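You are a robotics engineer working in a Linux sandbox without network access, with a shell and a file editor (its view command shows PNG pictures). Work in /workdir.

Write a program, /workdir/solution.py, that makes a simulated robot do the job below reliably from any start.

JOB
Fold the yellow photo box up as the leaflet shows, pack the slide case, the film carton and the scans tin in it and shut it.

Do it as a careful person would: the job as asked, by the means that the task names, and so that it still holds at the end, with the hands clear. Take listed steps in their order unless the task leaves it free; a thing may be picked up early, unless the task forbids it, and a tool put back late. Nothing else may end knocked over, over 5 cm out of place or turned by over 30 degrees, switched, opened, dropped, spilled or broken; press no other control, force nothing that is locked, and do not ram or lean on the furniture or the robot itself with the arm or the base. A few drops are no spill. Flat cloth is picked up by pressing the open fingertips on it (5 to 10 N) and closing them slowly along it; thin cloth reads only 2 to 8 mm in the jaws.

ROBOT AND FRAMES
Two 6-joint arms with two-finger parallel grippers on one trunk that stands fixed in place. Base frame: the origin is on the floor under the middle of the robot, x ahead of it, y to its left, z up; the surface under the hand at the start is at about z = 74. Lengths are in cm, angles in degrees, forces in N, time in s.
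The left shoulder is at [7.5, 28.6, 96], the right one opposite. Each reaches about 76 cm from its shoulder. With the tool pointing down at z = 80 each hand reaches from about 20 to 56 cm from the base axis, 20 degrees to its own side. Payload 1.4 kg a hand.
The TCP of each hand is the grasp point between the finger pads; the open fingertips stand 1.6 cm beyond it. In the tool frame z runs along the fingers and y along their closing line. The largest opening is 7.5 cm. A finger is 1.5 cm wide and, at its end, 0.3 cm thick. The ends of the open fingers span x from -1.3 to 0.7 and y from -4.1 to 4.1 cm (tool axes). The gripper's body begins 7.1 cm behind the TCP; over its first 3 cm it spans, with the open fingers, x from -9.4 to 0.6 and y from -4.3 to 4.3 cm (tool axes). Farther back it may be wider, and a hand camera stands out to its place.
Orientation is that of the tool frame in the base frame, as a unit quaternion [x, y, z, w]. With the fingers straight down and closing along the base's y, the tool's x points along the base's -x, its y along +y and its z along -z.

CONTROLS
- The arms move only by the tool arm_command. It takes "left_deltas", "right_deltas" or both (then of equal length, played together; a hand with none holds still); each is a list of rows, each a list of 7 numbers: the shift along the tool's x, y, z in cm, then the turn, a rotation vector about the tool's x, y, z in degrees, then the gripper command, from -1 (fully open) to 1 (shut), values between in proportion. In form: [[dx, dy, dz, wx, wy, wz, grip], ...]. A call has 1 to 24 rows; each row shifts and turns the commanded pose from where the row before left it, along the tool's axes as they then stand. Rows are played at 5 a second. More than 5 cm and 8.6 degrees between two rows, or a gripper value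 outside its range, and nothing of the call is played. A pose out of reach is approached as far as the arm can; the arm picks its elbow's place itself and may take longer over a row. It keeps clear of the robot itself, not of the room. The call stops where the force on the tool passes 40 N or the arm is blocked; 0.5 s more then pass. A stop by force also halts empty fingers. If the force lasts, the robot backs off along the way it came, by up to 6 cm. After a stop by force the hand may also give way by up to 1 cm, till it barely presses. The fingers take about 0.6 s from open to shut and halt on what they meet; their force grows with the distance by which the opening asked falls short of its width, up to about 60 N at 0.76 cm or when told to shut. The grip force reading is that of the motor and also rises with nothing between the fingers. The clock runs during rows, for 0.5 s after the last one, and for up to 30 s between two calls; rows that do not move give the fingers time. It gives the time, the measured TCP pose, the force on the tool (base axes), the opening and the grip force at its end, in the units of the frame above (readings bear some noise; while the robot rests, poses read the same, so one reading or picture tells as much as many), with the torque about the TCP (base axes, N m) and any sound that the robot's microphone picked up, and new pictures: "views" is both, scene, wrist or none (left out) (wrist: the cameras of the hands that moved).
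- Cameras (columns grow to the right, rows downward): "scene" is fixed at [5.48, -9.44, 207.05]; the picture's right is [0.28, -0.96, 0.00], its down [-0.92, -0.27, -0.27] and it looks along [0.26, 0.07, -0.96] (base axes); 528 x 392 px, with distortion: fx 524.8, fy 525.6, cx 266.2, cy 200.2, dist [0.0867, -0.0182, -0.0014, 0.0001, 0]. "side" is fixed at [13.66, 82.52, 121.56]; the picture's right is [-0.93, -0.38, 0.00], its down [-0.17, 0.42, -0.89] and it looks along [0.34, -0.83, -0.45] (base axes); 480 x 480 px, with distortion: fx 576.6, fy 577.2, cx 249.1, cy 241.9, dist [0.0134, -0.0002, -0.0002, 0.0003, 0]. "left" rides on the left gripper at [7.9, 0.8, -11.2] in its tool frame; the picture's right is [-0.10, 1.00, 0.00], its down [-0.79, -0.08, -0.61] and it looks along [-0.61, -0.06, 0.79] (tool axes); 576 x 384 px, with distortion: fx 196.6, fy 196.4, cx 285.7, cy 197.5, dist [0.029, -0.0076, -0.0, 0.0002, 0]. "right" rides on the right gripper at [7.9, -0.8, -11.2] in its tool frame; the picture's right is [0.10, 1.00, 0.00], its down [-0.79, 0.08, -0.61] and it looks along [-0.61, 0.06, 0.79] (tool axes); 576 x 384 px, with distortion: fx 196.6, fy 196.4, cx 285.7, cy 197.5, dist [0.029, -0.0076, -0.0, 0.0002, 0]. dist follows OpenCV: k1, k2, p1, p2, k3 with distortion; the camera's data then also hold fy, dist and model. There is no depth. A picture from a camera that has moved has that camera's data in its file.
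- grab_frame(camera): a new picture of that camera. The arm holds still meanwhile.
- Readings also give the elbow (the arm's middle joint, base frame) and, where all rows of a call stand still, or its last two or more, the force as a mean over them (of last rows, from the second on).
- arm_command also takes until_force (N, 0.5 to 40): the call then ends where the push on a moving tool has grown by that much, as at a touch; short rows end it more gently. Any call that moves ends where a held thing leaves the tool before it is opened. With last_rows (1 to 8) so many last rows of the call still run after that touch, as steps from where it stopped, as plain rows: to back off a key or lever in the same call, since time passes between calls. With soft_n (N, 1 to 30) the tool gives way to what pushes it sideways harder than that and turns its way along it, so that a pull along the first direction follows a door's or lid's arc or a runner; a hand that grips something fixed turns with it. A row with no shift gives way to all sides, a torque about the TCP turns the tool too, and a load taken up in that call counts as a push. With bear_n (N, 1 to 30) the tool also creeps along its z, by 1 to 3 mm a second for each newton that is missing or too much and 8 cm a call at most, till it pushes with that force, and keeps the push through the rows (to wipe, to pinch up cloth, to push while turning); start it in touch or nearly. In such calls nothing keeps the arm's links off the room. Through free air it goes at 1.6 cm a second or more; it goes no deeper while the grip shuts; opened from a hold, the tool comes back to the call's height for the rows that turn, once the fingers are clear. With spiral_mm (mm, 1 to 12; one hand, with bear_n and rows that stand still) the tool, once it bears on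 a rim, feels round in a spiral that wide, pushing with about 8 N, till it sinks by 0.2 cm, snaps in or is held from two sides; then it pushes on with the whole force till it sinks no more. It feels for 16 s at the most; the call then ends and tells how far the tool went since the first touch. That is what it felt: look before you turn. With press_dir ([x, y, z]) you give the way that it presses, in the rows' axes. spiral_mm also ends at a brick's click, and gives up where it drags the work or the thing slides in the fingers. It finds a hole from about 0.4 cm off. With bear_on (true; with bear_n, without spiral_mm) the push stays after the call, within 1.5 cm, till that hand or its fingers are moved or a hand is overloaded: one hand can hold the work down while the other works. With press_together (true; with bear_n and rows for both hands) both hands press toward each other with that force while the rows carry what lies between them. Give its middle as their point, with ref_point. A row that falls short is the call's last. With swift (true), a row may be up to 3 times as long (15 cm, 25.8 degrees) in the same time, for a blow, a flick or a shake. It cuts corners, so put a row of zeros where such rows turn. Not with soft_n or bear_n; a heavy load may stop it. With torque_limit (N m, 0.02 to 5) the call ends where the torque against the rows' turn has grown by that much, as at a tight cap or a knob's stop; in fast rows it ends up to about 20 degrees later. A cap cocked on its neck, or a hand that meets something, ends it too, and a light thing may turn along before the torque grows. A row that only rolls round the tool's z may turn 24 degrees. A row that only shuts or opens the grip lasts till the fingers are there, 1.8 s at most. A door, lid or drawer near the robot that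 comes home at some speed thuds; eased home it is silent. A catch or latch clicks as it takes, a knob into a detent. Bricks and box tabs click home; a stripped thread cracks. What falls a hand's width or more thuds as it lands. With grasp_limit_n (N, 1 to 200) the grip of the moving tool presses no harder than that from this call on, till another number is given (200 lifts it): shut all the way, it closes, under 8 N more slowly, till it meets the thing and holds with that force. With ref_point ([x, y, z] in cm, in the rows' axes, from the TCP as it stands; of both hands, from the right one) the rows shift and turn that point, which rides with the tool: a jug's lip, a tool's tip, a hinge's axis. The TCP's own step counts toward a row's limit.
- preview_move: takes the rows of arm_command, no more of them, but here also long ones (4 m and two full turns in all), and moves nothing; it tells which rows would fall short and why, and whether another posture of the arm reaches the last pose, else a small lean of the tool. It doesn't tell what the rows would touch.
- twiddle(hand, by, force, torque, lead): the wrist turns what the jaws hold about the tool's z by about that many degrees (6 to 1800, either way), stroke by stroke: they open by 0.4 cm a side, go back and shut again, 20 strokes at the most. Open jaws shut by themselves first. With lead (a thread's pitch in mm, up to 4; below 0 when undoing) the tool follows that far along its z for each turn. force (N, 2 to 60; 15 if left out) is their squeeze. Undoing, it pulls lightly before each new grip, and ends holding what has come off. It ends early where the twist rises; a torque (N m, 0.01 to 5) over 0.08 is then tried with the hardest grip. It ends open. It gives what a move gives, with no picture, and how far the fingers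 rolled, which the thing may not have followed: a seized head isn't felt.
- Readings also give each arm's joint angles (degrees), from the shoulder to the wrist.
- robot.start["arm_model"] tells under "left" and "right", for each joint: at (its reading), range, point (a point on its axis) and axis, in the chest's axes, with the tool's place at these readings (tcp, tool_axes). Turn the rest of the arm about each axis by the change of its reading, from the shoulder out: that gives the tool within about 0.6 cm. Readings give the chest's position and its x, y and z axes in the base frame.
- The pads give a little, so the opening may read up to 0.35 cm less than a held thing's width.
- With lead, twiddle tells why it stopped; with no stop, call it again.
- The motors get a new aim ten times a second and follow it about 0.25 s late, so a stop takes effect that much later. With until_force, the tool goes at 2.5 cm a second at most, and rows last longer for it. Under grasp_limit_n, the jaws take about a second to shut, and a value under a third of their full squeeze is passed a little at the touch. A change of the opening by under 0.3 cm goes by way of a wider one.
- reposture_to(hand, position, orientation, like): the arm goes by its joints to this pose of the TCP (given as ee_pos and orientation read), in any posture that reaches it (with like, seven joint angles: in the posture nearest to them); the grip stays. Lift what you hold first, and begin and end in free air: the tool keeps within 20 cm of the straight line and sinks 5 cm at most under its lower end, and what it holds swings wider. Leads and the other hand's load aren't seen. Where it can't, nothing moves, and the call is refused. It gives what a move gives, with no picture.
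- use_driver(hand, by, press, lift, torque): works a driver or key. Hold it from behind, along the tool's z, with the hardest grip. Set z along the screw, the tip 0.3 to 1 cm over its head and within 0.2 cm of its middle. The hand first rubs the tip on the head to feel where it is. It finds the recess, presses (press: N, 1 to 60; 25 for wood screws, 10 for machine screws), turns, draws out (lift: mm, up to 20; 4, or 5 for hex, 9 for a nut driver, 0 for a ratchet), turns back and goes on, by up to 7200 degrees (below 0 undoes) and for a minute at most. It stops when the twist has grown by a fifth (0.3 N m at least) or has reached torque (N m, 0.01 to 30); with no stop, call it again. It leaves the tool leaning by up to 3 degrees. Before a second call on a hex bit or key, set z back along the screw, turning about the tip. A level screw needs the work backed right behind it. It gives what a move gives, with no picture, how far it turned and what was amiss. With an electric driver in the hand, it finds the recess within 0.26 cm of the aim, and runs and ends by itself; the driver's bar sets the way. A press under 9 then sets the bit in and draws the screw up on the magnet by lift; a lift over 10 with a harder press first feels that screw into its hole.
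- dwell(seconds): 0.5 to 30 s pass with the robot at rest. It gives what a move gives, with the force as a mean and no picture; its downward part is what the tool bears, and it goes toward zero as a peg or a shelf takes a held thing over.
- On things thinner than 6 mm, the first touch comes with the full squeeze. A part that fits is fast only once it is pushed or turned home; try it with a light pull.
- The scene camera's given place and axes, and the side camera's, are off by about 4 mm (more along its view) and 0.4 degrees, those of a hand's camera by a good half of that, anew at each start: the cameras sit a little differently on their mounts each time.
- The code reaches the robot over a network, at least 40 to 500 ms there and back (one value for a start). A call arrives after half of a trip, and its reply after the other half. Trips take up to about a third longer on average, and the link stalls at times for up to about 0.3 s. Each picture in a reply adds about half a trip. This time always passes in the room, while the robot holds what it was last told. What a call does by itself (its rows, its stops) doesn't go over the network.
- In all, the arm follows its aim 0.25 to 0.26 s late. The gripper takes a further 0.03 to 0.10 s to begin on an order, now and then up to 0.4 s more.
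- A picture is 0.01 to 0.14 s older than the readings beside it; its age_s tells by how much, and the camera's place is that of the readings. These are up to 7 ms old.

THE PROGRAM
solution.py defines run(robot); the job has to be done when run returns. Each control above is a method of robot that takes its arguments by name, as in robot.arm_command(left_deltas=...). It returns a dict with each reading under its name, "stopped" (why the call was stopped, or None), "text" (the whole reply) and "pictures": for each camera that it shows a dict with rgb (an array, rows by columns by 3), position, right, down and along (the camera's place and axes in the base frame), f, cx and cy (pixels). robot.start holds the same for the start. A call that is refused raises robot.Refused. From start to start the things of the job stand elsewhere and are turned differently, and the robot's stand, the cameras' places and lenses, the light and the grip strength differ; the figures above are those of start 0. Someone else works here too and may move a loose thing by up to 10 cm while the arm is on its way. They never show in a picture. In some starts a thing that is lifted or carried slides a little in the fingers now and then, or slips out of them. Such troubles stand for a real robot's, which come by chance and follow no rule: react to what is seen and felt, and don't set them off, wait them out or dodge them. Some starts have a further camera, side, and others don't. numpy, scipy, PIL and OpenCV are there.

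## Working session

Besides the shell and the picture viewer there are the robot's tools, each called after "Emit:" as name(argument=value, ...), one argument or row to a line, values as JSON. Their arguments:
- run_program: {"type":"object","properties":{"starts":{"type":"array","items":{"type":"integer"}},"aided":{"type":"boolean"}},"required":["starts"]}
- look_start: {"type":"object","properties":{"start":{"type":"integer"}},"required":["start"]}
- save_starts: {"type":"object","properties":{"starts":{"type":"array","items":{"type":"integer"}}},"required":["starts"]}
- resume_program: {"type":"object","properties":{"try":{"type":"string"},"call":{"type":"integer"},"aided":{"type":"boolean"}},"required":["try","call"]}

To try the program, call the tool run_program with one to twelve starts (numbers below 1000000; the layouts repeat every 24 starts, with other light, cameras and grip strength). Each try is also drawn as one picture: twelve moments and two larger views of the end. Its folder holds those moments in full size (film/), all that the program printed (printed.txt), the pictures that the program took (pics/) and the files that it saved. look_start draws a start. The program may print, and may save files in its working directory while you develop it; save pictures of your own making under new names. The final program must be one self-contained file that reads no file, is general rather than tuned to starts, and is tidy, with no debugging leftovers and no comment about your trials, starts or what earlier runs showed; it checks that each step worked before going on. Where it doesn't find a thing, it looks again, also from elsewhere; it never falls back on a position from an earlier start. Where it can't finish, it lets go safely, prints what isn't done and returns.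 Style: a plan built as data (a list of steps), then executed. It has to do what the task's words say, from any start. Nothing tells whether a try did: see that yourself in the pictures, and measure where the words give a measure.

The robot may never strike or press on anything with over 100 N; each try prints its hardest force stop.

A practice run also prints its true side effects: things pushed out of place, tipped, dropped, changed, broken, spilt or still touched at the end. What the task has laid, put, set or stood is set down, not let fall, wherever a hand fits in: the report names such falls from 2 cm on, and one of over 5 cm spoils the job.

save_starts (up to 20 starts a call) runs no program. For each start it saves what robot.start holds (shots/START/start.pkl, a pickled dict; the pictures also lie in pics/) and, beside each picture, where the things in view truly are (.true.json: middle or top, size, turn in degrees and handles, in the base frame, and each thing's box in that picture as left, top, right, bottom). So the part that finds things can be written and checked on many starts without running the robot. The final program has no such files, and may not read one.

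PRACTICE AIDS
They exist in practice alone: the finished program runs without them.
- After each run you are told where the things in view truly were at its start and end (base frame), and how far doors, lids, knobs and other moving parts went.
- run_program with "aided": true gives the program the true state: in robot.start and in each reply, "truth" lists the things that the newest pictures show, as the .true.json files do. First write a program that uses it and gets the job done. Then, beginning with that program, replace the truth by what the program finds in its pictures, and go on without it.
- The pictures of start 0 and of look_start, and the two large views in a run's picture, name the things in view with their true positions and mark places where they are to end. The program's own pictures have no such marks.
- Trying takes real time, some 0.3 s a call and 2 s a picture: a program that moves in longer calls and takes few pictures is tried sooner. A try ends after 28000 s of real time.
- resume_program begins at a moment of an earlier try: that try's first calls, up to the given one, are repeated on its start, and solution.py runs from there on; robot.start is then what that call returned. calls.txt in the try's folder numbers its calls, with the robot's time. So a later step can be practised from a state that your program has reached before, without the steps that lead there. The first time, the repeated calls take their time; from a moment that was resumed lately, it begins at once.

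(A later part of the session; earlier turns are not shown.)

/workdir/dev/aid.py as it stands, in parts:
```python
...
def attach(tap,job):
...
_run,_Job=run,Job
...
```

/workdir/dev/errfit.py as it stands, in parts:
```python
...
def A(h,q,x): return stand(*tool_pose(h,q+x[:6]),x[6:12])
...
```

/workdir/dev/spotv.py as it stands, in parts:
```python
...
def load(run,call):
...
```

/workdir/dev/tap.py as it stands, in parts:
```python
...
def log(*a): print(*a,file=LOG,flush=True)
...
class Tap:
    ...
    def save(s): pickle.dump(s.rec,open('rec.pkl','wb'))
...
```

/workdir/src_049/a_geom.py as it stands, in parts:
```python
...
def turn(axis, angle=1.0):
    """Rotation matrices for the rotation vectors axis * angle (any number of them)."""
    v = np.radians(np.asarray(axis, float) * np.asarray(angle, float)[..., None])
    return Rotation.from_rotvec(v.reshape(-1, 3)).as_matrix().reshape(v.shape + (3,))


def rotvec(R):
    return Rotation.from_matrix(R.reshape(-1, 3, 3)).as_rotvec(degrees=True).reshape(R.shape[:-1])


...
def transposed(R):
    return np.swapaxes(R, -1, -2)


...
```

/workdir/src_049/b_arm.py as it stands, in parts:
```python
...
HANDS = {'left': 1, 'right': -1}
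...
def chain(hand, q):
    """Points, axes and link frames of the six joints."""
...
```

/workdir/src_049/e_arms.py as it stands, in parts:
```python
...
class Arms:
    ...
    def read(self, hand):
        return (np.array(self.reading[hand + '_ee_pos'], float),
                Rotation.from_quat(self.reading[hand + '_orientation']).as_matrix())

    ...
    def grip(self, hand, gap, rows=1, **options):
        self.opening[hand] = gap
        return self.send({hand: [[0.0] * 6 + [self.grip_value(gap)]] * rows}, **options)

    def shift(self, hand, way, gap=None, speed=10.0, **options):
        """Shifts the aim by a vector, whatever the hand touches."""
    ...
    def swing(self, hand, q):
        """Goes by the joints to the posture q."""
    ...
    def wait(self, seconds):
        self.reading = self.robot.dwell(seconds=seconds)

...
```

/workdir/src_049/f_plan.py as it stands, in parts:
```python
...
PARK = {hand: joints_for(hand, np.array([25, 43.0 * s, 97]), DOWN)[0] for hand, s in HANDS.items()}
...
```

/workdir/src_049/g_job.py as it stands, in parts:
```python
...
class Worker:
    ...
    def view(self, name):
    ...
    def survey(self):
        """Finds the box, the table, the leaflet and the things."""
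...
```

```bash
cd /workdir && cat mk.sh; sed -n 60,200p dev/tap.py | cut -c1-260; cat dev/aid.py | cut -c1-260 | head -80
```

```text
#!/bin/bash
# mk.sh 'PYTHON LINE' [RUN CALL]...  (RUN CALL: embed the state saved at that call, for resume_program)
cat src/[a-h]_*.py dev/tap.py dev/aid.py > solution.py
x=$1; shift
if [ -n "$1" ]; then python3 - "$@" >> solution.py <<'EOP'
import glob,base64,zlib,sys
a=sys.argv[1:]
print('STATE=%r'%[base64.b64encode(zlib.compress(open(glob.glob(f'runs/{r}*/state_{c}_*.pkl')[0],'rb').read())) for r,c in zip(a[::2],a[1::2])])
EOP
fi
if [ -f "$x" ]; then cat $x; else echo "$x"; fi >> solution.py
python3 -m py_compile solution.py; rm -rf __pycache__
# ======== development hooks
import traceback,sys,base64,zlib
STATE=None; AID=False; STOP=None; VERB=True
def tplace(t): return np.array([*t['centre'][:2],t['yaw']])
def restore(tap):
    S=[pickle.loads(zlib.decompress(base64.b64decode(v))) for v in STATE]
    cam=lambda st:0
    st=min(S,key=lambda st:abs(st.get('t',0)-tap.start.get('time_s',0))); tap.n=st['n']; tap.T={**st['T'],**tap.T}
    job=Job.__new__(Job); job.away=Z; job.__dict__.update(st['job']); job.robot=tap; job.belief=Belief.__new__(Belief); job.belief.__dict__.update(st['belief'])
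    job.arms=Arms.__new__(Arms); job.arms.__dict__.update(st['arms'],robot=tap,belief=job.belief,reading=tap.start if 'left_ee_pos' in tap.start else tap.dwell(seconds=.5))
    job.things=make_things()
    for t in job.things: t.place,t.packed=st['things'][t.name]
    job.table=Outline.__new__(Outline); job.table.sides=st['table']
    return job,st['left']
def dump(job,left):
    st=dict(belief=job.belief.__dict__,arms={k:v for k,v in job.arms.__dict__.items() if k not in('robot','belief','reading')},job={k:v for k,v in job.__dict__.items() if k not in('robot','belief','arms','things','stroke','table')},
            things={t.name:(t.place,t.packed) for t in job.things},table=job.table.sides,T=job.robot.T,n=job.robot.n,left=left,t=job.arms.reading['time_s'])
    open(f'state_{job.robot.n}_{left[0].replace(" ","_") if left else "end"}.pkl','wb').write(pickle.dumps(st)); job.robot.save()
def attach(tap,job):
    job.stroke=None
    def hook(name,k,r):
        B=job.belief
        if 'left_ee_pos' not in r or (name=='reposture_to' and not r['stopped']): return
        mv=[x for x in HANDS if x+'_deltas' in k]; mv=[x for x in mv if len(mv)==1 or np.any(np.array(k[x+'_deltas'])[:,:6])] or mv; h=k.get('hand') or (mv[0] if mv else job.stroke.hand if job.stroke and job.stroke.hand else 'left'); p,R=B.box()
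        def at(h): return B.true_pose(h,joints_for(h,np.array(r[h+'_ee_pos']),Rotation.from_quat(r[h+'_orientation']).as_matrix())[0])
        P,Q=at(h); g=r[h+'_finger_gap']; F=np.array(r[h+'_contact_force'])@R; s=job.stroke
        if s is not None and s.hand==h and s.stance is not None: a=s.way_of((p,R),(P,Q),g,-1); b=s.way_of((p,R),(P,Q),g,1); txt=f'a{a[0]:.1f} I{f1(a[1:3])}'+(f' O{f1(b[1:3])}' if g>.3 else '')+f' r{a[3]:.0f} F{f0(F@s.axes)}'
        else: txt=f1((P+Q@[0,0,TIP]-p)@R)+' F'+f0(F)
        txt=h[0]+' '+txt+f' g{g:.1f}'
        if job.arms.leaning: o=OTHER[h]; P,Q=at(o); txt+=' / '+f1((P+Q@[0,0,TIP]-p)@R)+f0(np.array(r[o+'_contact_force'])@R)
        extra=[l for l in r['text'].split('\n') if not l.startswith(('left_','right_','time_s','chest','left joints','right joints','stops so far','hardest press')) and 'as much as was asked' not in l]
        if extra and ('bear_n' not in k or r['stopped']): txt+=' !'+' | '.join(extra)[:110]
        log(tap.n,txt,tap.changes())
    tap.hook=hook
def f0(v): return '['+' '.join(f'{x:.0f}' for x in v)+']'
def wrap(K,n,pre=None,post=None):
    f=getattr(K,n)
    def g(s,*a,**k):
        t=_time.process_time(); x=pre(s,*a) if pre else None
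        r=f(s,*a,**k)
        if post: post(s,r,x if x is not None else _time.process_time()-t,*a)
        return r
    setattr(K,n,g)
def _pre_look(s,name,*hs):
    B=s.belief; pickle.dump((B.__dict__,hs,{h:(s.arms.joints(h),s.arms.gap(h)) for h in HANDS},name),open(f'prior_{s.robot.n+1}.pkl','wb')); return B['box'].copy(),B.angles()
def _post_look(s,v,x,name,*hs):
    B=s.belief; T=s.robot.T; a=B.angles(); b0,a0=x; b=T.get('yellow photo box')
    log(s.robot.n,'look',name,'moved',f1(B['box']-b0),*(['err',f1(B['box']-tplace(b))] if b else []),sum(v[0] for v in B.seen.values()),*[f"{SHORT[n]}:{a0[n]:.0f}>{a[n]:.0f}"+(f"({T[n]['now']:.0f})" if n in T else '') for n in a if (n in T and abs(a[n]-T[n]['n
    if AID:
        for n in a:
            if n in T: B.expect(n,T[n]['now'],1)
def _things(s): return ' '.join(t.name[:2]+(f1(t.place) if t.place is not None else '?')+(f"e{f1((t.place-tplace(s.robot.T[t.name])+[0,0,90])%[1e3,1e3,180]-[0,0,90] if 0 else np.r_[t.place[:2]-tplace(s.robot.T[t.name])[:2],(t.place[2]-s.robot.T[t.name]['yaw']+
wrap(Worker,'look',_pre_look,_post_look)
wrap(Worker,'view',lambda s,name:pickle.dump((s.belief.__dict__,{h:(s.arms.joints(h),s.arms.gap(h)) for h in HANDS},name,[(t.place,t.packed) for t in s.things]),open(f'view_{s.robot.n+1}.pkl','wb')))
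wrap(Worker,'come_over',lambda s,k:(setattr(s,'stroke',k),log('  stance',k.hand,k.stance,s.holding or ''))[0])
wrap(Worker,'within_reach',post=lambda s,r,t,*a:log('  cost %.1f %.1fs'%(r[0],t)))
wrap(Worker,'search',post=lambda s,r,t,*a:log('* things',_things(s)))
wrap(Worker,'survey',post=lambda s,r,t:log('* box',f1(s.belief['box']),'leaflet',f1(s.leaflet),'edge',[int(next((x for x in range(10,60) if s.table.outside(np.array([x,y]))<0),0)) for y in (-25,0,25)],'%.0fs'%t))
wrap(Worker,'recover',lambda s:(log('* RECOVER',LAST[-1:]),setattr(s,'stroke',None))[0])
wrap(Belief,'decide',post=lambda s,r,t,*a:log('* decide',r,*[f'{SHORT[n]}={s[n][0]:.0f}' for n in list(a[1][0])[:3]],getattr(s,'merits','')))
wrap(Mover,'find_place',post=lambda s,r,t,*a:log('* place',f0(r),'%.0fs'%t))
wrap(Mover,'carry',post=lambda s,r,t,*a:log('* carried',f1(s.belief['box'])))
wrap(Mover,'drag',lambda s,*a:(log('* drag',f1(a[1])),setattr(s,'stroke',None))[0])
wrap(Mover,'spot',post=lambda s,r,t,*a:log('* spot',_things(s) if a[1].packed is None else ''))
wrap(Mover,'plan_transfer',lambda s,*a:setattr(s,'stroke',None),lambda s,r,t,th,tg,c,fl:log('* pack' if fl else '* aside',th.name,r[0],r[0] and f1(s.in_box_frame(r[2]) if fl else r[2]),r[3],r[0] and 'tilt %.0f skew %.0f'%(np.degrees(np.arccos(-r[1][1][2,2])),r
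class Halt(Exception): pass
LAST=[]
def _fi(s,*a): Exception.__init__(s,*a); LAST.append(a[0])
Failed.__init__=_fi
wrap(Job,'hold_ajar',post=lambda s,r,t,k,*a:log('* ajar lift %.2f'%k.lift))
_co=carry_out
def carry_out(job,steps):
    job.stroke=None; dump(job,[s.words for s in steps]); T=job.robot.T
    log('==',steps[0].words,'call',job.robot.n,'t=%.0f'%job.arms.reading['time_s'],*[f"{SHORT[n]}={T[n]['now']:.0f}" for n in SHORT if n in T and abs(T[n]['now'])>3 and VERB])
    if STOP and STOP in steps[0].words: raise Halt()
    _co(job,steps)
_run,_Job=run,Job
def run(robot):
    global Job,make_plan
    tap=Tap(robot)
```

```bash
cd /workdir && grep -h '^\* box' runs/049_start57/log.txt runs/049_start43/log.txt; tail -n 22 dev/aid.py | cut -c1-220; cat > dev/x_elbow.py <<'EOF'
def run(robot):
    tap=Tap(robot); job=_Job(tap); attach(tap,job); job.survey()
    for s,e,w in ((50,62,60),(60,46,66),(64,38,70),(66,34,73),(68.1,30.5,78.9),(70,27,76),(60,30,80),(52,30,84),(68.1,36,70),(50,62,60)):
        job.arms.swing('right',np.array([33.4,s,e,w,73.5,-56.9])); job.arms.wait(0.6)
        job.view('right'); log(tap.n,job.arms.reading['right_joint angles'],job.arms.reading['right_contact_force'])
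    tap.save()
EOF
./mk.sh dev/x_elbow.py
```

```text
* box [42.9 5.8 -10.9] leaflet [61.7 22.3 -5.3] edge [23, 23, 23] 4s
* box [31.1 26.4 -19.3] leaflet [55.0 31.3 16.0] edge [15, 15, 15] 5s
_co=carry_out
def carry_out(job,steps):
    job.stroke=None; dump(job,[s.words for s in steps]); T=job.robot.T
    log('==',steps[0].words,'call',job.robot.n,'t=%.0f'%job.arms.reading['time_s'],*[f"{SHORT[n]}={T[n]['now']:.0f}" for n in SHORT if n in T and abs(T[n]['now'])>3 and VERB])
    if STOP and STOP in steps[0].words: raise Halt()
    _co(job,steps)
_run,_Job=run,Job
def run(robot):
    global Job,make_plan
    tap=Tap(robot)
    if STATE:
        job,left=restore(tap); _Job.survey=lambda s:None; mp=make_plan
        def make_plan(j): P={s.words:s for s in mp(j)}; return [P[w] for w in left if w in P]
    else: job=_Job(tap)
    attach(tap,job)
    class Job(_Job):
        def __new__(c,r): return job
    try: _run(tap)
    except Halt: pass
    except Exception: log('* CRASH',traceback.format_exc()[-900:]); print('CRASH')
    finally:
        job.__dict__.pop('survey',None); T=tap.T; log('== END call',tap.n,'t=%.0f'%job.arms.reading['time_s'],*[f"{SHORT[n]}={T[n]['now']:.0f}" for n in SHORT if n in T]); tap.grab_frame(camera='scene'); tap.save()
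```

Emit:
run_program(
  starts=[57],
  aided=true,
)

```text
start 57: the program ran to its end; ended at 34 s after 37 calls; force stops 0; side effects: none; picture: runs/050_start57/film.png
truly, at the start (base frame, cm): yellow photo box middle [42.8, 5.9, 74.1], turned -11.0 degrees; slide case middle [33.7, -19.0, 75.1], turned -135.0 degrees; yellow photo box inside top [42.8, 6.1, 74.3], turned -11.0 degrees; film carton middle [52.1, -31.5, 75.9], turned 178.0 degrees; scans tin middle [42.9, -29.9, 74.9], turned 93.0 degrees; yellow photo box left side middle [31.7, 8.2, 74.1], turned to -0.0 degrees (shut 90.0, open 0.0); yellow photo box left front ear middle [29.6, -1.9, 74.1], turned to -0.0 degrees (shut 90.0, open 0.0); yellow photo box left back ear middle [33.7, 18.2, 74.1], turned to 0.0 degrees (shut 90.0, open 0.0); yellow photo box front wall middle [40.7, -4.2, 74.1], turned to -0.0 degrees (shut 90.0, open 0.0); yellow photo box wall top middle [40.1, -7.1, 74.1], turned to -0.0 degrees (shut 90.0, open 0.0); yellow photo box inner wall middle [39.5, -10.0, 74.1], turned to -0.0 degrees (shut 90.0, open 0.0); yellow photo box back wall middle [44.8, 16.1, 74.1], turned to -0.0 degrees (shut 90.0, open 0.0); yellow photo box left lid wing middle [36.8, 28.0, 74.1], turned to 0.0 degrees (shut 90.0, open 0.0); yellow photo box right side middle [53.9, 3.7, 74.1], turned to -0.0 degrees (shut 90.0, open 0.0); yellow photo box right front ear middle [51.8, -6.4, 74.1], turned to -0.0 degrees (shut 90.0, open 0.0); yellow photo box lid middle [46.8, 25.7, 74.1], turned to 0.0 degrees (shut 90.0, open 0.0)
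truly, at the end (base frame, cm): yellow photo box middle [42.8, 5.9, 74.1], turned -11.0 degrees; slide case middle [33.7, -19.0, 75.1], turned -135.0 degrees; yellow photo box inside top [42.8, 6.1, 74.3], turned -11.0 degrees; film carton middle [52.1, -31.5, 75.9], turned 178.0 degrees; scans tin middle [42.9, -29.9, 74.9], turned 93.0 degrees; yellow photo box front wall middle [40.7, -4.2, 74.1], turned to -0.0 degrees (shut 90.0, open 0.0); yellow photo box wall top middle [40.1, -7.1, 74.1], turned to -0.0 degrees (shut 90.0, open 0.0); yellow photo box right front ear middle [51.8, -6.4, 74.1], turned to -0.0 degrees (shut 90.0, open 0.0); yellow photo box inner wall middle [39.5, -10.0, 74.1], turned to -0.0 degrees (shut 90.0, open 0.0); yellow photo box right side middle [53.9, 3.7, 74.1], turned to -0.0 degrees (shut 90.0, open 0.0); yellow photo box left front ear middle [29.6, -1.9, 74.1], turned to -0.0 degrees (shut 90.0, open 0.0); yellow photo box left side middle [31.7, 8.2, 74.1], turned to -0.0 degrees (shut 90.0, open 0.0); yellow photo box back wall middle [44.8, 16.1, 74.1], turned to -0.0 degrees (shut 90.0, open 0.0); yellow photo box right back ear middle [55.9, 13.7, 74.1], turned to 0.0 degrees (shut 90.0, open 0.0); yellow photo box left back ear middle [33.7, 18.2, 74.1], turned to 0.0 degrees (shut 90.0, open 0.0); yellow photo box left lid wing middle [36.8, 28.0, 74.1], turned to 0.0 degrees (shut 90.0, open 0.0)
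truly, parts that move: yellow photo box left side turns from 90 (shut) to 0 (open) degrees: -0 at the start, -0 to -0 on the way, -0 at the end; yellow photo box left front ear turns from 90 (shut) to 0 (open) degrees: -0 at the start, -0 to -0 on the way, -0 at the end; yellow photo box left back ear turns from 90 (shut) to 0 (open) degrees: 0 at the start, 0 to 0 on the way, 0 at the end; yellow photo box front wall turns from 90 (shut) to 0 (open) degrees: -0 at the start, -0 to -0 on the way, -0 at the end; yellow photo box wall top turns from 90 (shut) to 0 (open) degrees: -0 at the start, -0 to -0 on the way, -0 at the end; yellow photo box inner wall turns from 90 (shut) to 0 (open) degrees: -0 at the start, -0 to -0 on the way, -0 at the end; yellow photo box back wall turns from 90 (shut) to 0 (open) degrees: -0 at the start, -0 to -0 on the way, -0 at the end; yellow photo box left lid wing turns from 90 (shut) to 0 (open) degrees: 0 at the start, 0 to 0 on the way, 0 at the end
```

```bash
cd /workdir && python3 dev/camerr.py /tmp/ce3.pkl 050_start57; tail -n 22 runs/050_start57/log.txt | grep -v ' F\['; cat > /tmp/g.py <<'EOF'
import pickle
exec(''.join(open('src/'+f).read() for f in ('a_geom.py','b_arm.py')))
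np.set_printoptions(suppress=True,precision=1,linewidth=200)
for d in pickle.load(open('/tmp/ce3.pkl','rb')):
        P,ax,F=chain(d['hand'],d['q']); W=d['true'][1]@d['read'][1].T; w=rotvec(W)
        tcp=d['true'][0]+W@(P[6]-d['read'][0]); wr=d['true'][0]+W@(P[3]-d['read'][0])
        Y0=turn(Z,HANDS[d['hand']]*d['q'][0])
        print(d['call'],d['q'].round(),'tcp',tcp-P[6],'wrist',Y0@(wr-P[3]),'ang',np.linalg.solve(ax[3:].T,w),d['n'])
EOF
python3 /tmp/g.py
```

```text
* things sl[34.0 -19.3 43.6]e[0.3 -0.3 -1.4] fi[52.6 -31.8 -1.4]e[0.5 -0.3 0.6] sc[43.2 -30.1 0.0]e[0.3 -0.2 87.0]
* box [42.9 5.8 -10.9] leaflet [61.7 22.3 -5.3] edge [23, 23, 23] 4s
10 [33.4, 49.9, 0.0, 61.7, 60.5, 73.8, -56.5] [-0.4, 0.8, 1.1]
13 [33.3, 59.9, 0.0, 45.6, 65.9, 73.8, -56.6] [-0.9, -1.1, 1.1]
16 [33.4, 63.7, 0.0, 37.9, 69.8, 73.8, -56.6] [-1.0, 0.0, 1.1]
19 [33.3, 65.8, 0.0, 33.9, 72.7, 73.8, -56.7] [0.2, -0.7, 0.6]
22 [33.4, 68.3, 0.0, 30.2, 78.7, 73.8, -56.7] [2.7, 2.3, -0.1]
25 [33.4, 70.6, 0.0, 26.4, 76.8, 73.8, -56.6] [4.4, 2.7, 0.0]
28 [33.4, 60.5, 0.0, 28.8, 80.4, 73.8, -56.7] [-2.4, -1.6, -1.0]
31 [33.4, 51.7, 0.0, 31.1, 82.9, 73.7, -56.8] [-0.6, -0.6, -1.9]
34 [33.4, 68.0, 0.0, 35.6, 70.6, 73.8, -56.6] [-0.7, -0.2, 0.4]
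37 [33.4, 50.1, 0.0, 61.5, 60.1, 73.8, -56.7] [-3.8, -1.7, -0.1]
10 [ 33.  50.  61.  61.  74. -57.] tcp [-0.7 -0.1  0.4] wrist [-2.   0.   0.3] ang [-3.9 -0.6  2.5] 199
13 [ 33.  61.  44.  67.  74. -57.] tcp [-0.8 -0.1  0.4] wrist [-2.1  0.   0.2] ang [-3.8 -0.6  2.5] 192
16 [ 33.  65.  36.  71.  74. -57.] tcp [-1.  -0.2  0.3] wrist [-2.3  0.   0.2] ang [-3.8 -0.6  2.5] 193
19 [ 33.  67.  31.  74.  74. -57.] tcp [-1.1 -0.3  0.3] wrist [-2.5  0.   0.2] ang [-3.8 -0.6  2.4] 190
22 [ 33.  70.  27.  80.  74. -57.] tcp [-1.3 -0.5  0. ] wrist [-2.7 -0.   0.1] ang [-3.8 -0.5  2.6] 186
25 [ 33.  73.  21.  79.  74. -57.] tcp [-1.7 -0.8 -0. ] wrist [-3.2  0.  -0.1] ang [-3.7 -0.5  2.5] 182
28 [ 33.  62.  25.  82.  74. -57.] tcp [-1.2 -0.6  0.1] wrist [-2.6 -0.2 -0.1] ang [-3.7 -0.7  2.7] 212
31 [ 33.  53.  28.  84.  74. -57.] tcp [-1.  -0.3  0.2] wrist [-2.2 -0.1 -0.1] ang [-3.5 -0.7  2.6] 251
34 [ 33.  69.  33.  72.  74. -57.] tcp [-1.1 -0.3  0.3] wrist [-2.5  0.1  0.2] ang [-3.8 -0.5  2.4] 171
37 [ 33.  51.  60.  61.  74. -57.] tcp [-0.7 -0.1  0.4] wrist [-2.1 -0.   0.3] ang [-4.  -0.5  2.5] 200
```

```bash
cd /workdir && cat > dev/x_elbow.py <<'EOF'
def run(robot):
    tap=Tap(robot); job=_Job(tap); attach(tap,job); job.survey()
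    def shot(w): job.view('right'); log('*',tap.n,w,job.arms.reading['right_joint angles'],job.arms.reading['right_contact_force'])
    for q in ([33.4,69.7,27.3,80.5,73.5,-56.9],[33.4,66,35,76.5,73.5,-56.9]):
        job.arms.swing('right',np.array(q)); shot('swing')
        job.arms.grip('right',5.5,rows=3,grasp_limit_n=30); shot('grip')
        job.arms.wait(2); shot('wait')
        job.arms.grip('right',5.5,rows=10); shot('grip')
        job.arms.shift('right',-3*X,speed=4); shot('in')
        job.arms.shift('right',3*X,speed=4); shot('out')
        job.arms.swing('right',PARK['right']); job.arms.grip('right',7.5,rows=3)
    tap.save()
EOF
./mk.sh dev/x_elbow.py
```

```text
(no output)
```

Emit:
run_program(
  starts=[57],
  aided=true,
)

```text
start 57: the program ran to its end; ended at 42 s after 35 calls; force stops 0; side effects: none; picture: runs/051_start57/film.png
truly, at the start (base frame, cm): yellow photo box middle [42.8, 5.9, 74.1], turned -11.0 degrees; slide case middle [33.7, -19.0, 75.1], turned -135.0 degrees; yellow photo box inside top [42.8, 6.1, 74.3], turned -11.0 degrees; film carton middle [52.1, -31.5, 75.9], turned 178.0 degrees; scans tin middle [42.9, -29.9, 74.9], turned 93.0 degrees; yellow photo box left side middle [31.7, 8.2, 74.1], turned to -0.0 degrees (shut 90.0, open 0.0); yellow photo box left front ear middle [29.6, -1.9, 74.1], turned to -0.0 degrees (shut 90.0, open 0.0); yellow photo box left back ear middle [33.7, 18.2, 74.1], turned to 0.0 degrees (shut 90.0, open 0.0); yellow photo box front wall middle [40.7, -4.2, 74.1], turned to -0.0 degrees (shut 90.0, open 0.0); yellow photo box wall top middle [40.1, -7.1, 74.1], turned to -0.0 degrees (shut 90.0, open 0.0); yellow photo box inner wall middle [39.5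, -10.0, 74.1], turned to -0.0 degrees (shut 90.0, open 0.0); yellow photo box back wall middle [44.8, 16.1, 74.1], turned to -0.0 degrees (shut 90.0, open 0.0); yellow photo box left lid wing middle [36.8, 28.0, 74.1], turned to 0.0 degrees (shut 90.0, open 0.0); yellow photo box right side middle [53.9, 3.7, 74.1], turned to -0.0 degrees (shut 90.0, open 0.0); yellow photo box right front ear middle [51.8, -6.4, 74.1], turned to -0.0 degrees (shut 90.0, open 0.0); yellow photo box lid middle [46.8, 25.7, 74.1], turned to 0.0 degrees (shut 90.0, open 0.0)
truly, at the end (base frame, cm): yellow photo box middle [42.8, 5.9, 74.1], turned -11.0 degrees; slide case middle [33.7, -19.0, 75.1], turned -135.0 degrees; yellow photo box inside top [42.8, 6.1, 74.3], turned -11.0 degrees; film carton middle [52.1, -31.5, 75.9], turned 178.0 degrees; scans tin middle [42.9, -29.9, 74.9], turned 93.0 degrees; yellow photo box left lid wing middle [36.8, 28.0, 74.1], turned to 0.0 degrees (shut 90.0, open 0.0); yellow photo box lid flap middle [48.6, 34.8, 74.1], turned to 0.0 degrees (shut 90.0, open 0.0); yellow photo box left back ear middle [33.7, 18.2, 74.1], turned to 0.0 degrees (shut 90.0, open 0.0); yellow photo box lid middle [46.8, 25.7, 74.1], turned to 0.0 degrees (shut 90.0, open 0.0); yellow photo box back wall middle [44.8, 16.1, 74.1], turned to -0.0 degrees (shut 90.0, open 0.0); yellow photo box left side middle [31.7, 8.2, 74.1], turned to -0.0 degrees (shut 90.0, open 0.0); yellow photo box inner wall middle [39.5, -10.0, 74.1], turned to -0.0 degrees (shut 90.0, open 0.0); yellow photo box right lid wing middle [56.8, 24.0, 74.1], turned to 0.0 degrees (shut 90.0, open 0.0)
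truly, parts that move: yellow photo box left side turns from 90 (shut) to 0 (open) degrees: -0 at the start, -0 to -0 on the way, -0 at the end; yellow photo box left front ear turns from 90 (shut) to 0 (open) degrees: -0 at the start, -0 to -0 on the way, -0 at the end; yellow photo box left back ear turns from 90 (shut) to 0 (open) degrees: 0 at the start, 0 to 0 on the way, 0 at the end; yellow photo box front wall turns from 90 (shut) to 0 (open) degrees: -0 at the start, -0 to -0 on the way, -0 at the end; yellow photo box wall top turns from 90 (shut) to 0 (open) degrees: -0 at the start, -0 to -0 on the way, -0 at the end; yellow photo box inner wall turns from 90 (shut) to 0 (open) degrees: -0 at the start, -0 to -0 on the way, -0 at the end; yellow photo box back wall turns from 90 (shut) to 0 (open) degrees: -0 at the start, -0 to -0 on the way, -0 at the end; yellow photo box left lid wing turns from 90 (shut) to 0 (open) degrees: 0 at the start, 0 to 0 on the way, 0 at the end
```

```bash
cd /workdir && python3 dev/camerr.py /tmp/ce3.pkl 051_start57; grep '^\* [0-9]' runs/051_start57/log.txt; python3 /tmp/g.py
```

```text
* 9 swing [33.5, 70.6, 0.0, 25.9, 81.4, 74.1, -56.1] [0.0, 0.2, -0.6]
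* 11 grip [33.4, 70.0, 0.0, 26.5, 81.1, 73.9, -56.7] [2.3, 1.9, 0.2]
* 13 wait [33.4, 70.0, 0.0, 26.8, 81.1, 73.9, -56.7] [1.7, 0.0, 0.9]
* 15 grip [33.4, 70.0, 0.0, 26.8, 81.1, 73.9, -56.7] [1.8, 1.2, -0.4]
* 17 in [35.2, 57.0, 0.0, 51.7, 68.4, 73.9, -55.7] [-1.6, -2.0, 0.4]
* 19 out [33.5, 69.9, 0.0, 27.4, 79.9, 73.9, -56.5] [2.6, 1.1, -1.0]
* 23 swing [33.4, 66.2, 0.0, 35.4, 77.0, 74.0, -55.8] [4.2, 4.5, -0.9]
* 25 grip [33.4, 65.9, 0.0, 35.6, 76.5, 73.8, -56.6] [4.5, 2.7, 1.0]
* 27 wait [33.4, 65.9, 0.0, 35.6, 76.5, 73.8, -56.6] [3.7, 2.0, 0.1]
* 29 grip [33.4, 65.9, 0.0, 35.6, 76.5, 73.8, -56.6] [3.3, 2.1, 0.3]
* 31 in [35.2, 55.8, 0.0, 55.6, 67.0, 73.8, -55.6] [1.3, 0.4, -1.3]
* 33 out [33.4, 66.1, 0.0, 34.8, 76.2, 73.8, -56.5] [-4.1, -2.7, 0.7]
9 [ 34.  73.  22.  84.  74. -56.] tcp [1.9 1.7 4.5] wrist [-1.7 -0.2  4.5] ang [-10.5  -1.1   2.6] 209
11 [ 33.  73.  22.  84.  74. -57.] tcp [0.7 0.8 2.5] wrist [-2.7 -0.3  2.4] ang [-9.2 -1.1  2.7] 181
13 [ 33.  72.  22.  83.  74. -57.] tcp [-1.6 -0.7 -0.1] wrist [-3.1  0.  -0. ] ang [-3.8 -0.5  2.6] 188
15 [ 33.  72.  22.  83.  74. -57.] tcp [-1.6 -0.7 -0.1] wrist [-3.1  0.  -0. ] ang [-3.8 -0.5  2.6] 186
19 [ 34.  72.  23.  83.  74. -57.] tcp [0.5 0.7 2. ] wrist [-2.2 -0.1  2. ] ang [-7.8 -0.9  2.6] 183
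23 [ 33.  68.  32.  79.  74. -56.] tcp [1.4 1.3 3.9] wrist [-1.9 -0.2  3.8] ang [-9.4 -1.2  2.7] 194
25 [ 33.  67.  33.  78.  74. -57.] tcp [-1.1 -0.3  0.1] wrist [-2.4  0.1  0.1] ang [-3.8 -0.5  2.6] 184
27 [ 33.  67.  34.  77.  74. -57.] tcp [-1.1 -0.3  0.1] wrist [-2.4  0.   0.1] ang [-3.8 -0.5  2.6] 184
29 [ 33.  67.  34.  78.  74. -57.] tcp [-1.1 -0.3  0.1] wrist [-2.4  0.   0.1] ang [-3.9 -0.5  2.6] 184
31 [ 35.  56.  54.  67.  74. -56.] tcp [-1.2 -0.8 -0.5] wrist [-2.2 -0.2 -0.4] ang [-2.5 -0.4  2.9] 211
33 [ 34.  67.  32.  78.  74. -57.] tcp [0.1 0.5 1.5] wrist [-2.2 -0.1  1.4] ang [-6.6 -0.8  2.6] 176
```

```bash
cd /workdir
cat > /tmp/g.py <<'EOF'
src=open('dev/errfit.py').read()
exec(src[:src.index("s0=[")])
sig=[0.7,0.8,1.0,3,1.5,3.0,1.5,1.5,.5,.5,.5,.2]
rows=[]
for key in sorted({(d['run'],d['hand']) for d in D}):
    S=[d for d in D if (d['run'],d['hand'])==key]
    if len(S)<8: continue
    q=np.array([d['q'] for d in S]); pt=np.array([d['p'] for d in S]); Rt=np.array([d['R'] for d in S])
    def r(x):
        p,R=A(key[1],q,x); return np.c_[p-pt,np.degrees(Rotation.from_matrix(R@transposed(Rt)).as_rotvec())]
    x=least_squares(lambda x:np.r_[(r(x)/([.25]*3+[.6]*3)).ravel(),x/sig],np.zeros(12),loss='soft_l1').x
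    print(key[0][-2:],key[1][0],len(S),x)
    s=HANDS[key[1]]; rows.append(x*[1,1,1,1,1,1,1,s,1,s,1,s])
rows=np.array(rows); M=np.c_[np.ones(len(rows)),rows[:,3:6]]
c=np.linalg.lstsq(M,rows,rcond=None)[0]; print(c); print((rows-M@c).std(0)); print(rows.mean(0),rows.std(0))
EOF
python3 /tmp/g.py
```

```text
30 l 11 [-0.47  0.2   0.19  3.36 -1.89  3.28  1.41  0.63 -0.42  0.05 -0.51  0.02]
31 l 19 [ 0.06  1.44 -0.21 -2.39  0.24 -0.45 -0.59 -0.06  0.32  0.08 -0.93 -0.  ]
31 r 22 [ 0.54  0.18  1.09 -2.69 -0.11 -1.54 -0.53 -0.3  -0.16 -0.51 -1.28  0.03]
34 l 19 [-0.17  0.24  1.23  0.6  -0.99 -0.84  0.97  0.38  0.05  0.12 -0.97  0.01]
34 r 19 [ 0.22  0.46  0.22  0.35  1.55  2.69  0.19 -0.42  0.63 -0.32 -0.16  0.02]
35 l 12 [ 0.38  0.39  0.71  2.78 -0.3   2.06  1.55  0.68 -0.01  0.01 -0.33 -0.04]
35 r 8 [-0.4   0.14 -0.18 -0.07 -0.36  0.87 -0.06  0.07 -0.31 -0.05 -0.01 -0.03]
38 l 22 [-1.24  0.83 -0.23  0.77 -3.3  -2.43  0.64  0.02 -0.09 -0.04 -0.72  0.05]
38 r 14 [ 0.32 -0.04  0.41 -0.65  1.19  2.53 -0.15 -0.47  0.06 -0.36 -0.24  0.02]
40 l 28 [ 0.79 -0.12  0.76 -1.22  1.03  3.76 -0.05  0.46  0.19  0.05 -0.37 -0.04]
40 r 15 [-0.47  0.53  0.01 -1.58 -2.52 -1.61 -0.42 -0.82 -0.25 -1.21 -0.61 -0.04]
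41 l 15 [-0.5   0.25  0.41  3.26 -1.52  1.83  1.77  0.48 -0.55  0.13 -0.54  0.02]
41 r 19 [-0.32  0.24  0.58 -2.09 -2.36 -0.53 -0.06 -0.96  0.19 -0.84 -0.54 -0.03]
42 l 18 [ 0.21  0.65 -0.05  0.07  0.31  6.23  0.52  0.44 -0.27  0.31 -0.76 -0.02]
42 r 18 [ 0.56  0.77 -0.93  3.38  1.41 -0.73  0.94 -0.2  -0.22 -0.68 -0.07  0.04]
43 l 20 [-0.87  0.54  0.3   0.67 -1.99 -2.07  0.64  0.18  0.17  0.17 -0.44  0.04]
43 r 15 [-0.5  -0.04  0.19 -4.91 -1.9   4.72 -1.72 -0.71  0.17 -0.59 -0.4  -0.05]
44 l 18 [-0.34  0.31  0.93  1.11 -0.51 -5.07  1.01 -0.17  0.13  0.05 -0.73  0.02]
44 r 20 [-0.08  0.49  0.14 -0.02  1.3   3.38  0.17 -0.17  0.27 -0.56 -0.58 -0.  ]
47 l 27 [ 0.16  0.53  0.18 -2.5   0.03 -0.16 -0.77  0.16 -0.04  0.14 -0.77 -0.01]
47 r 17 [-0.51  0.62  0.6   1.25 -0.16 -0.86  1.11  0.2  -0.07 -0.17 -0.71 -0.03]
57 r 15 [-0.41  0.37  0.54 -4.78 -1.64  3.14 -1.89 -1.14  0.07 -0.79 -0.9  -0.04]
[[ 0.01  0.46  0.32  0.   -0.    0.    0.3   0.23  0.04  0.3  -0.57 -0.  ]
 [-0.03  0.01 -0.04  1.   -0.   -0.    0.39 -0.03 -0.05 -0.06  0.05 -0.  ]
 [ 0.29  0.03 -0.01 -0.    1.    0.   -0.04 -0.12  0.08 -0.02  0.03 -0.02]
 [ 0.01 -0.04 -0.02 -0.    0.    1.   -0.02  0.08 -0.02  0.    0.03 -0.  ]]
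[0.28 0.32 0.47 0.   0.   0.   0.26 0.25 0.22 0.29 0.26 0.02]
[-0.14  0.41  0.31 -0.24 -0.57  0.83  0.21  0.37 -0.01  0.32 -0.57  0.01] [0.49 0.34 0.48 2.33 1.38 2.68 0.95 0.35 0.26 0.32 0.3  0.03]
```

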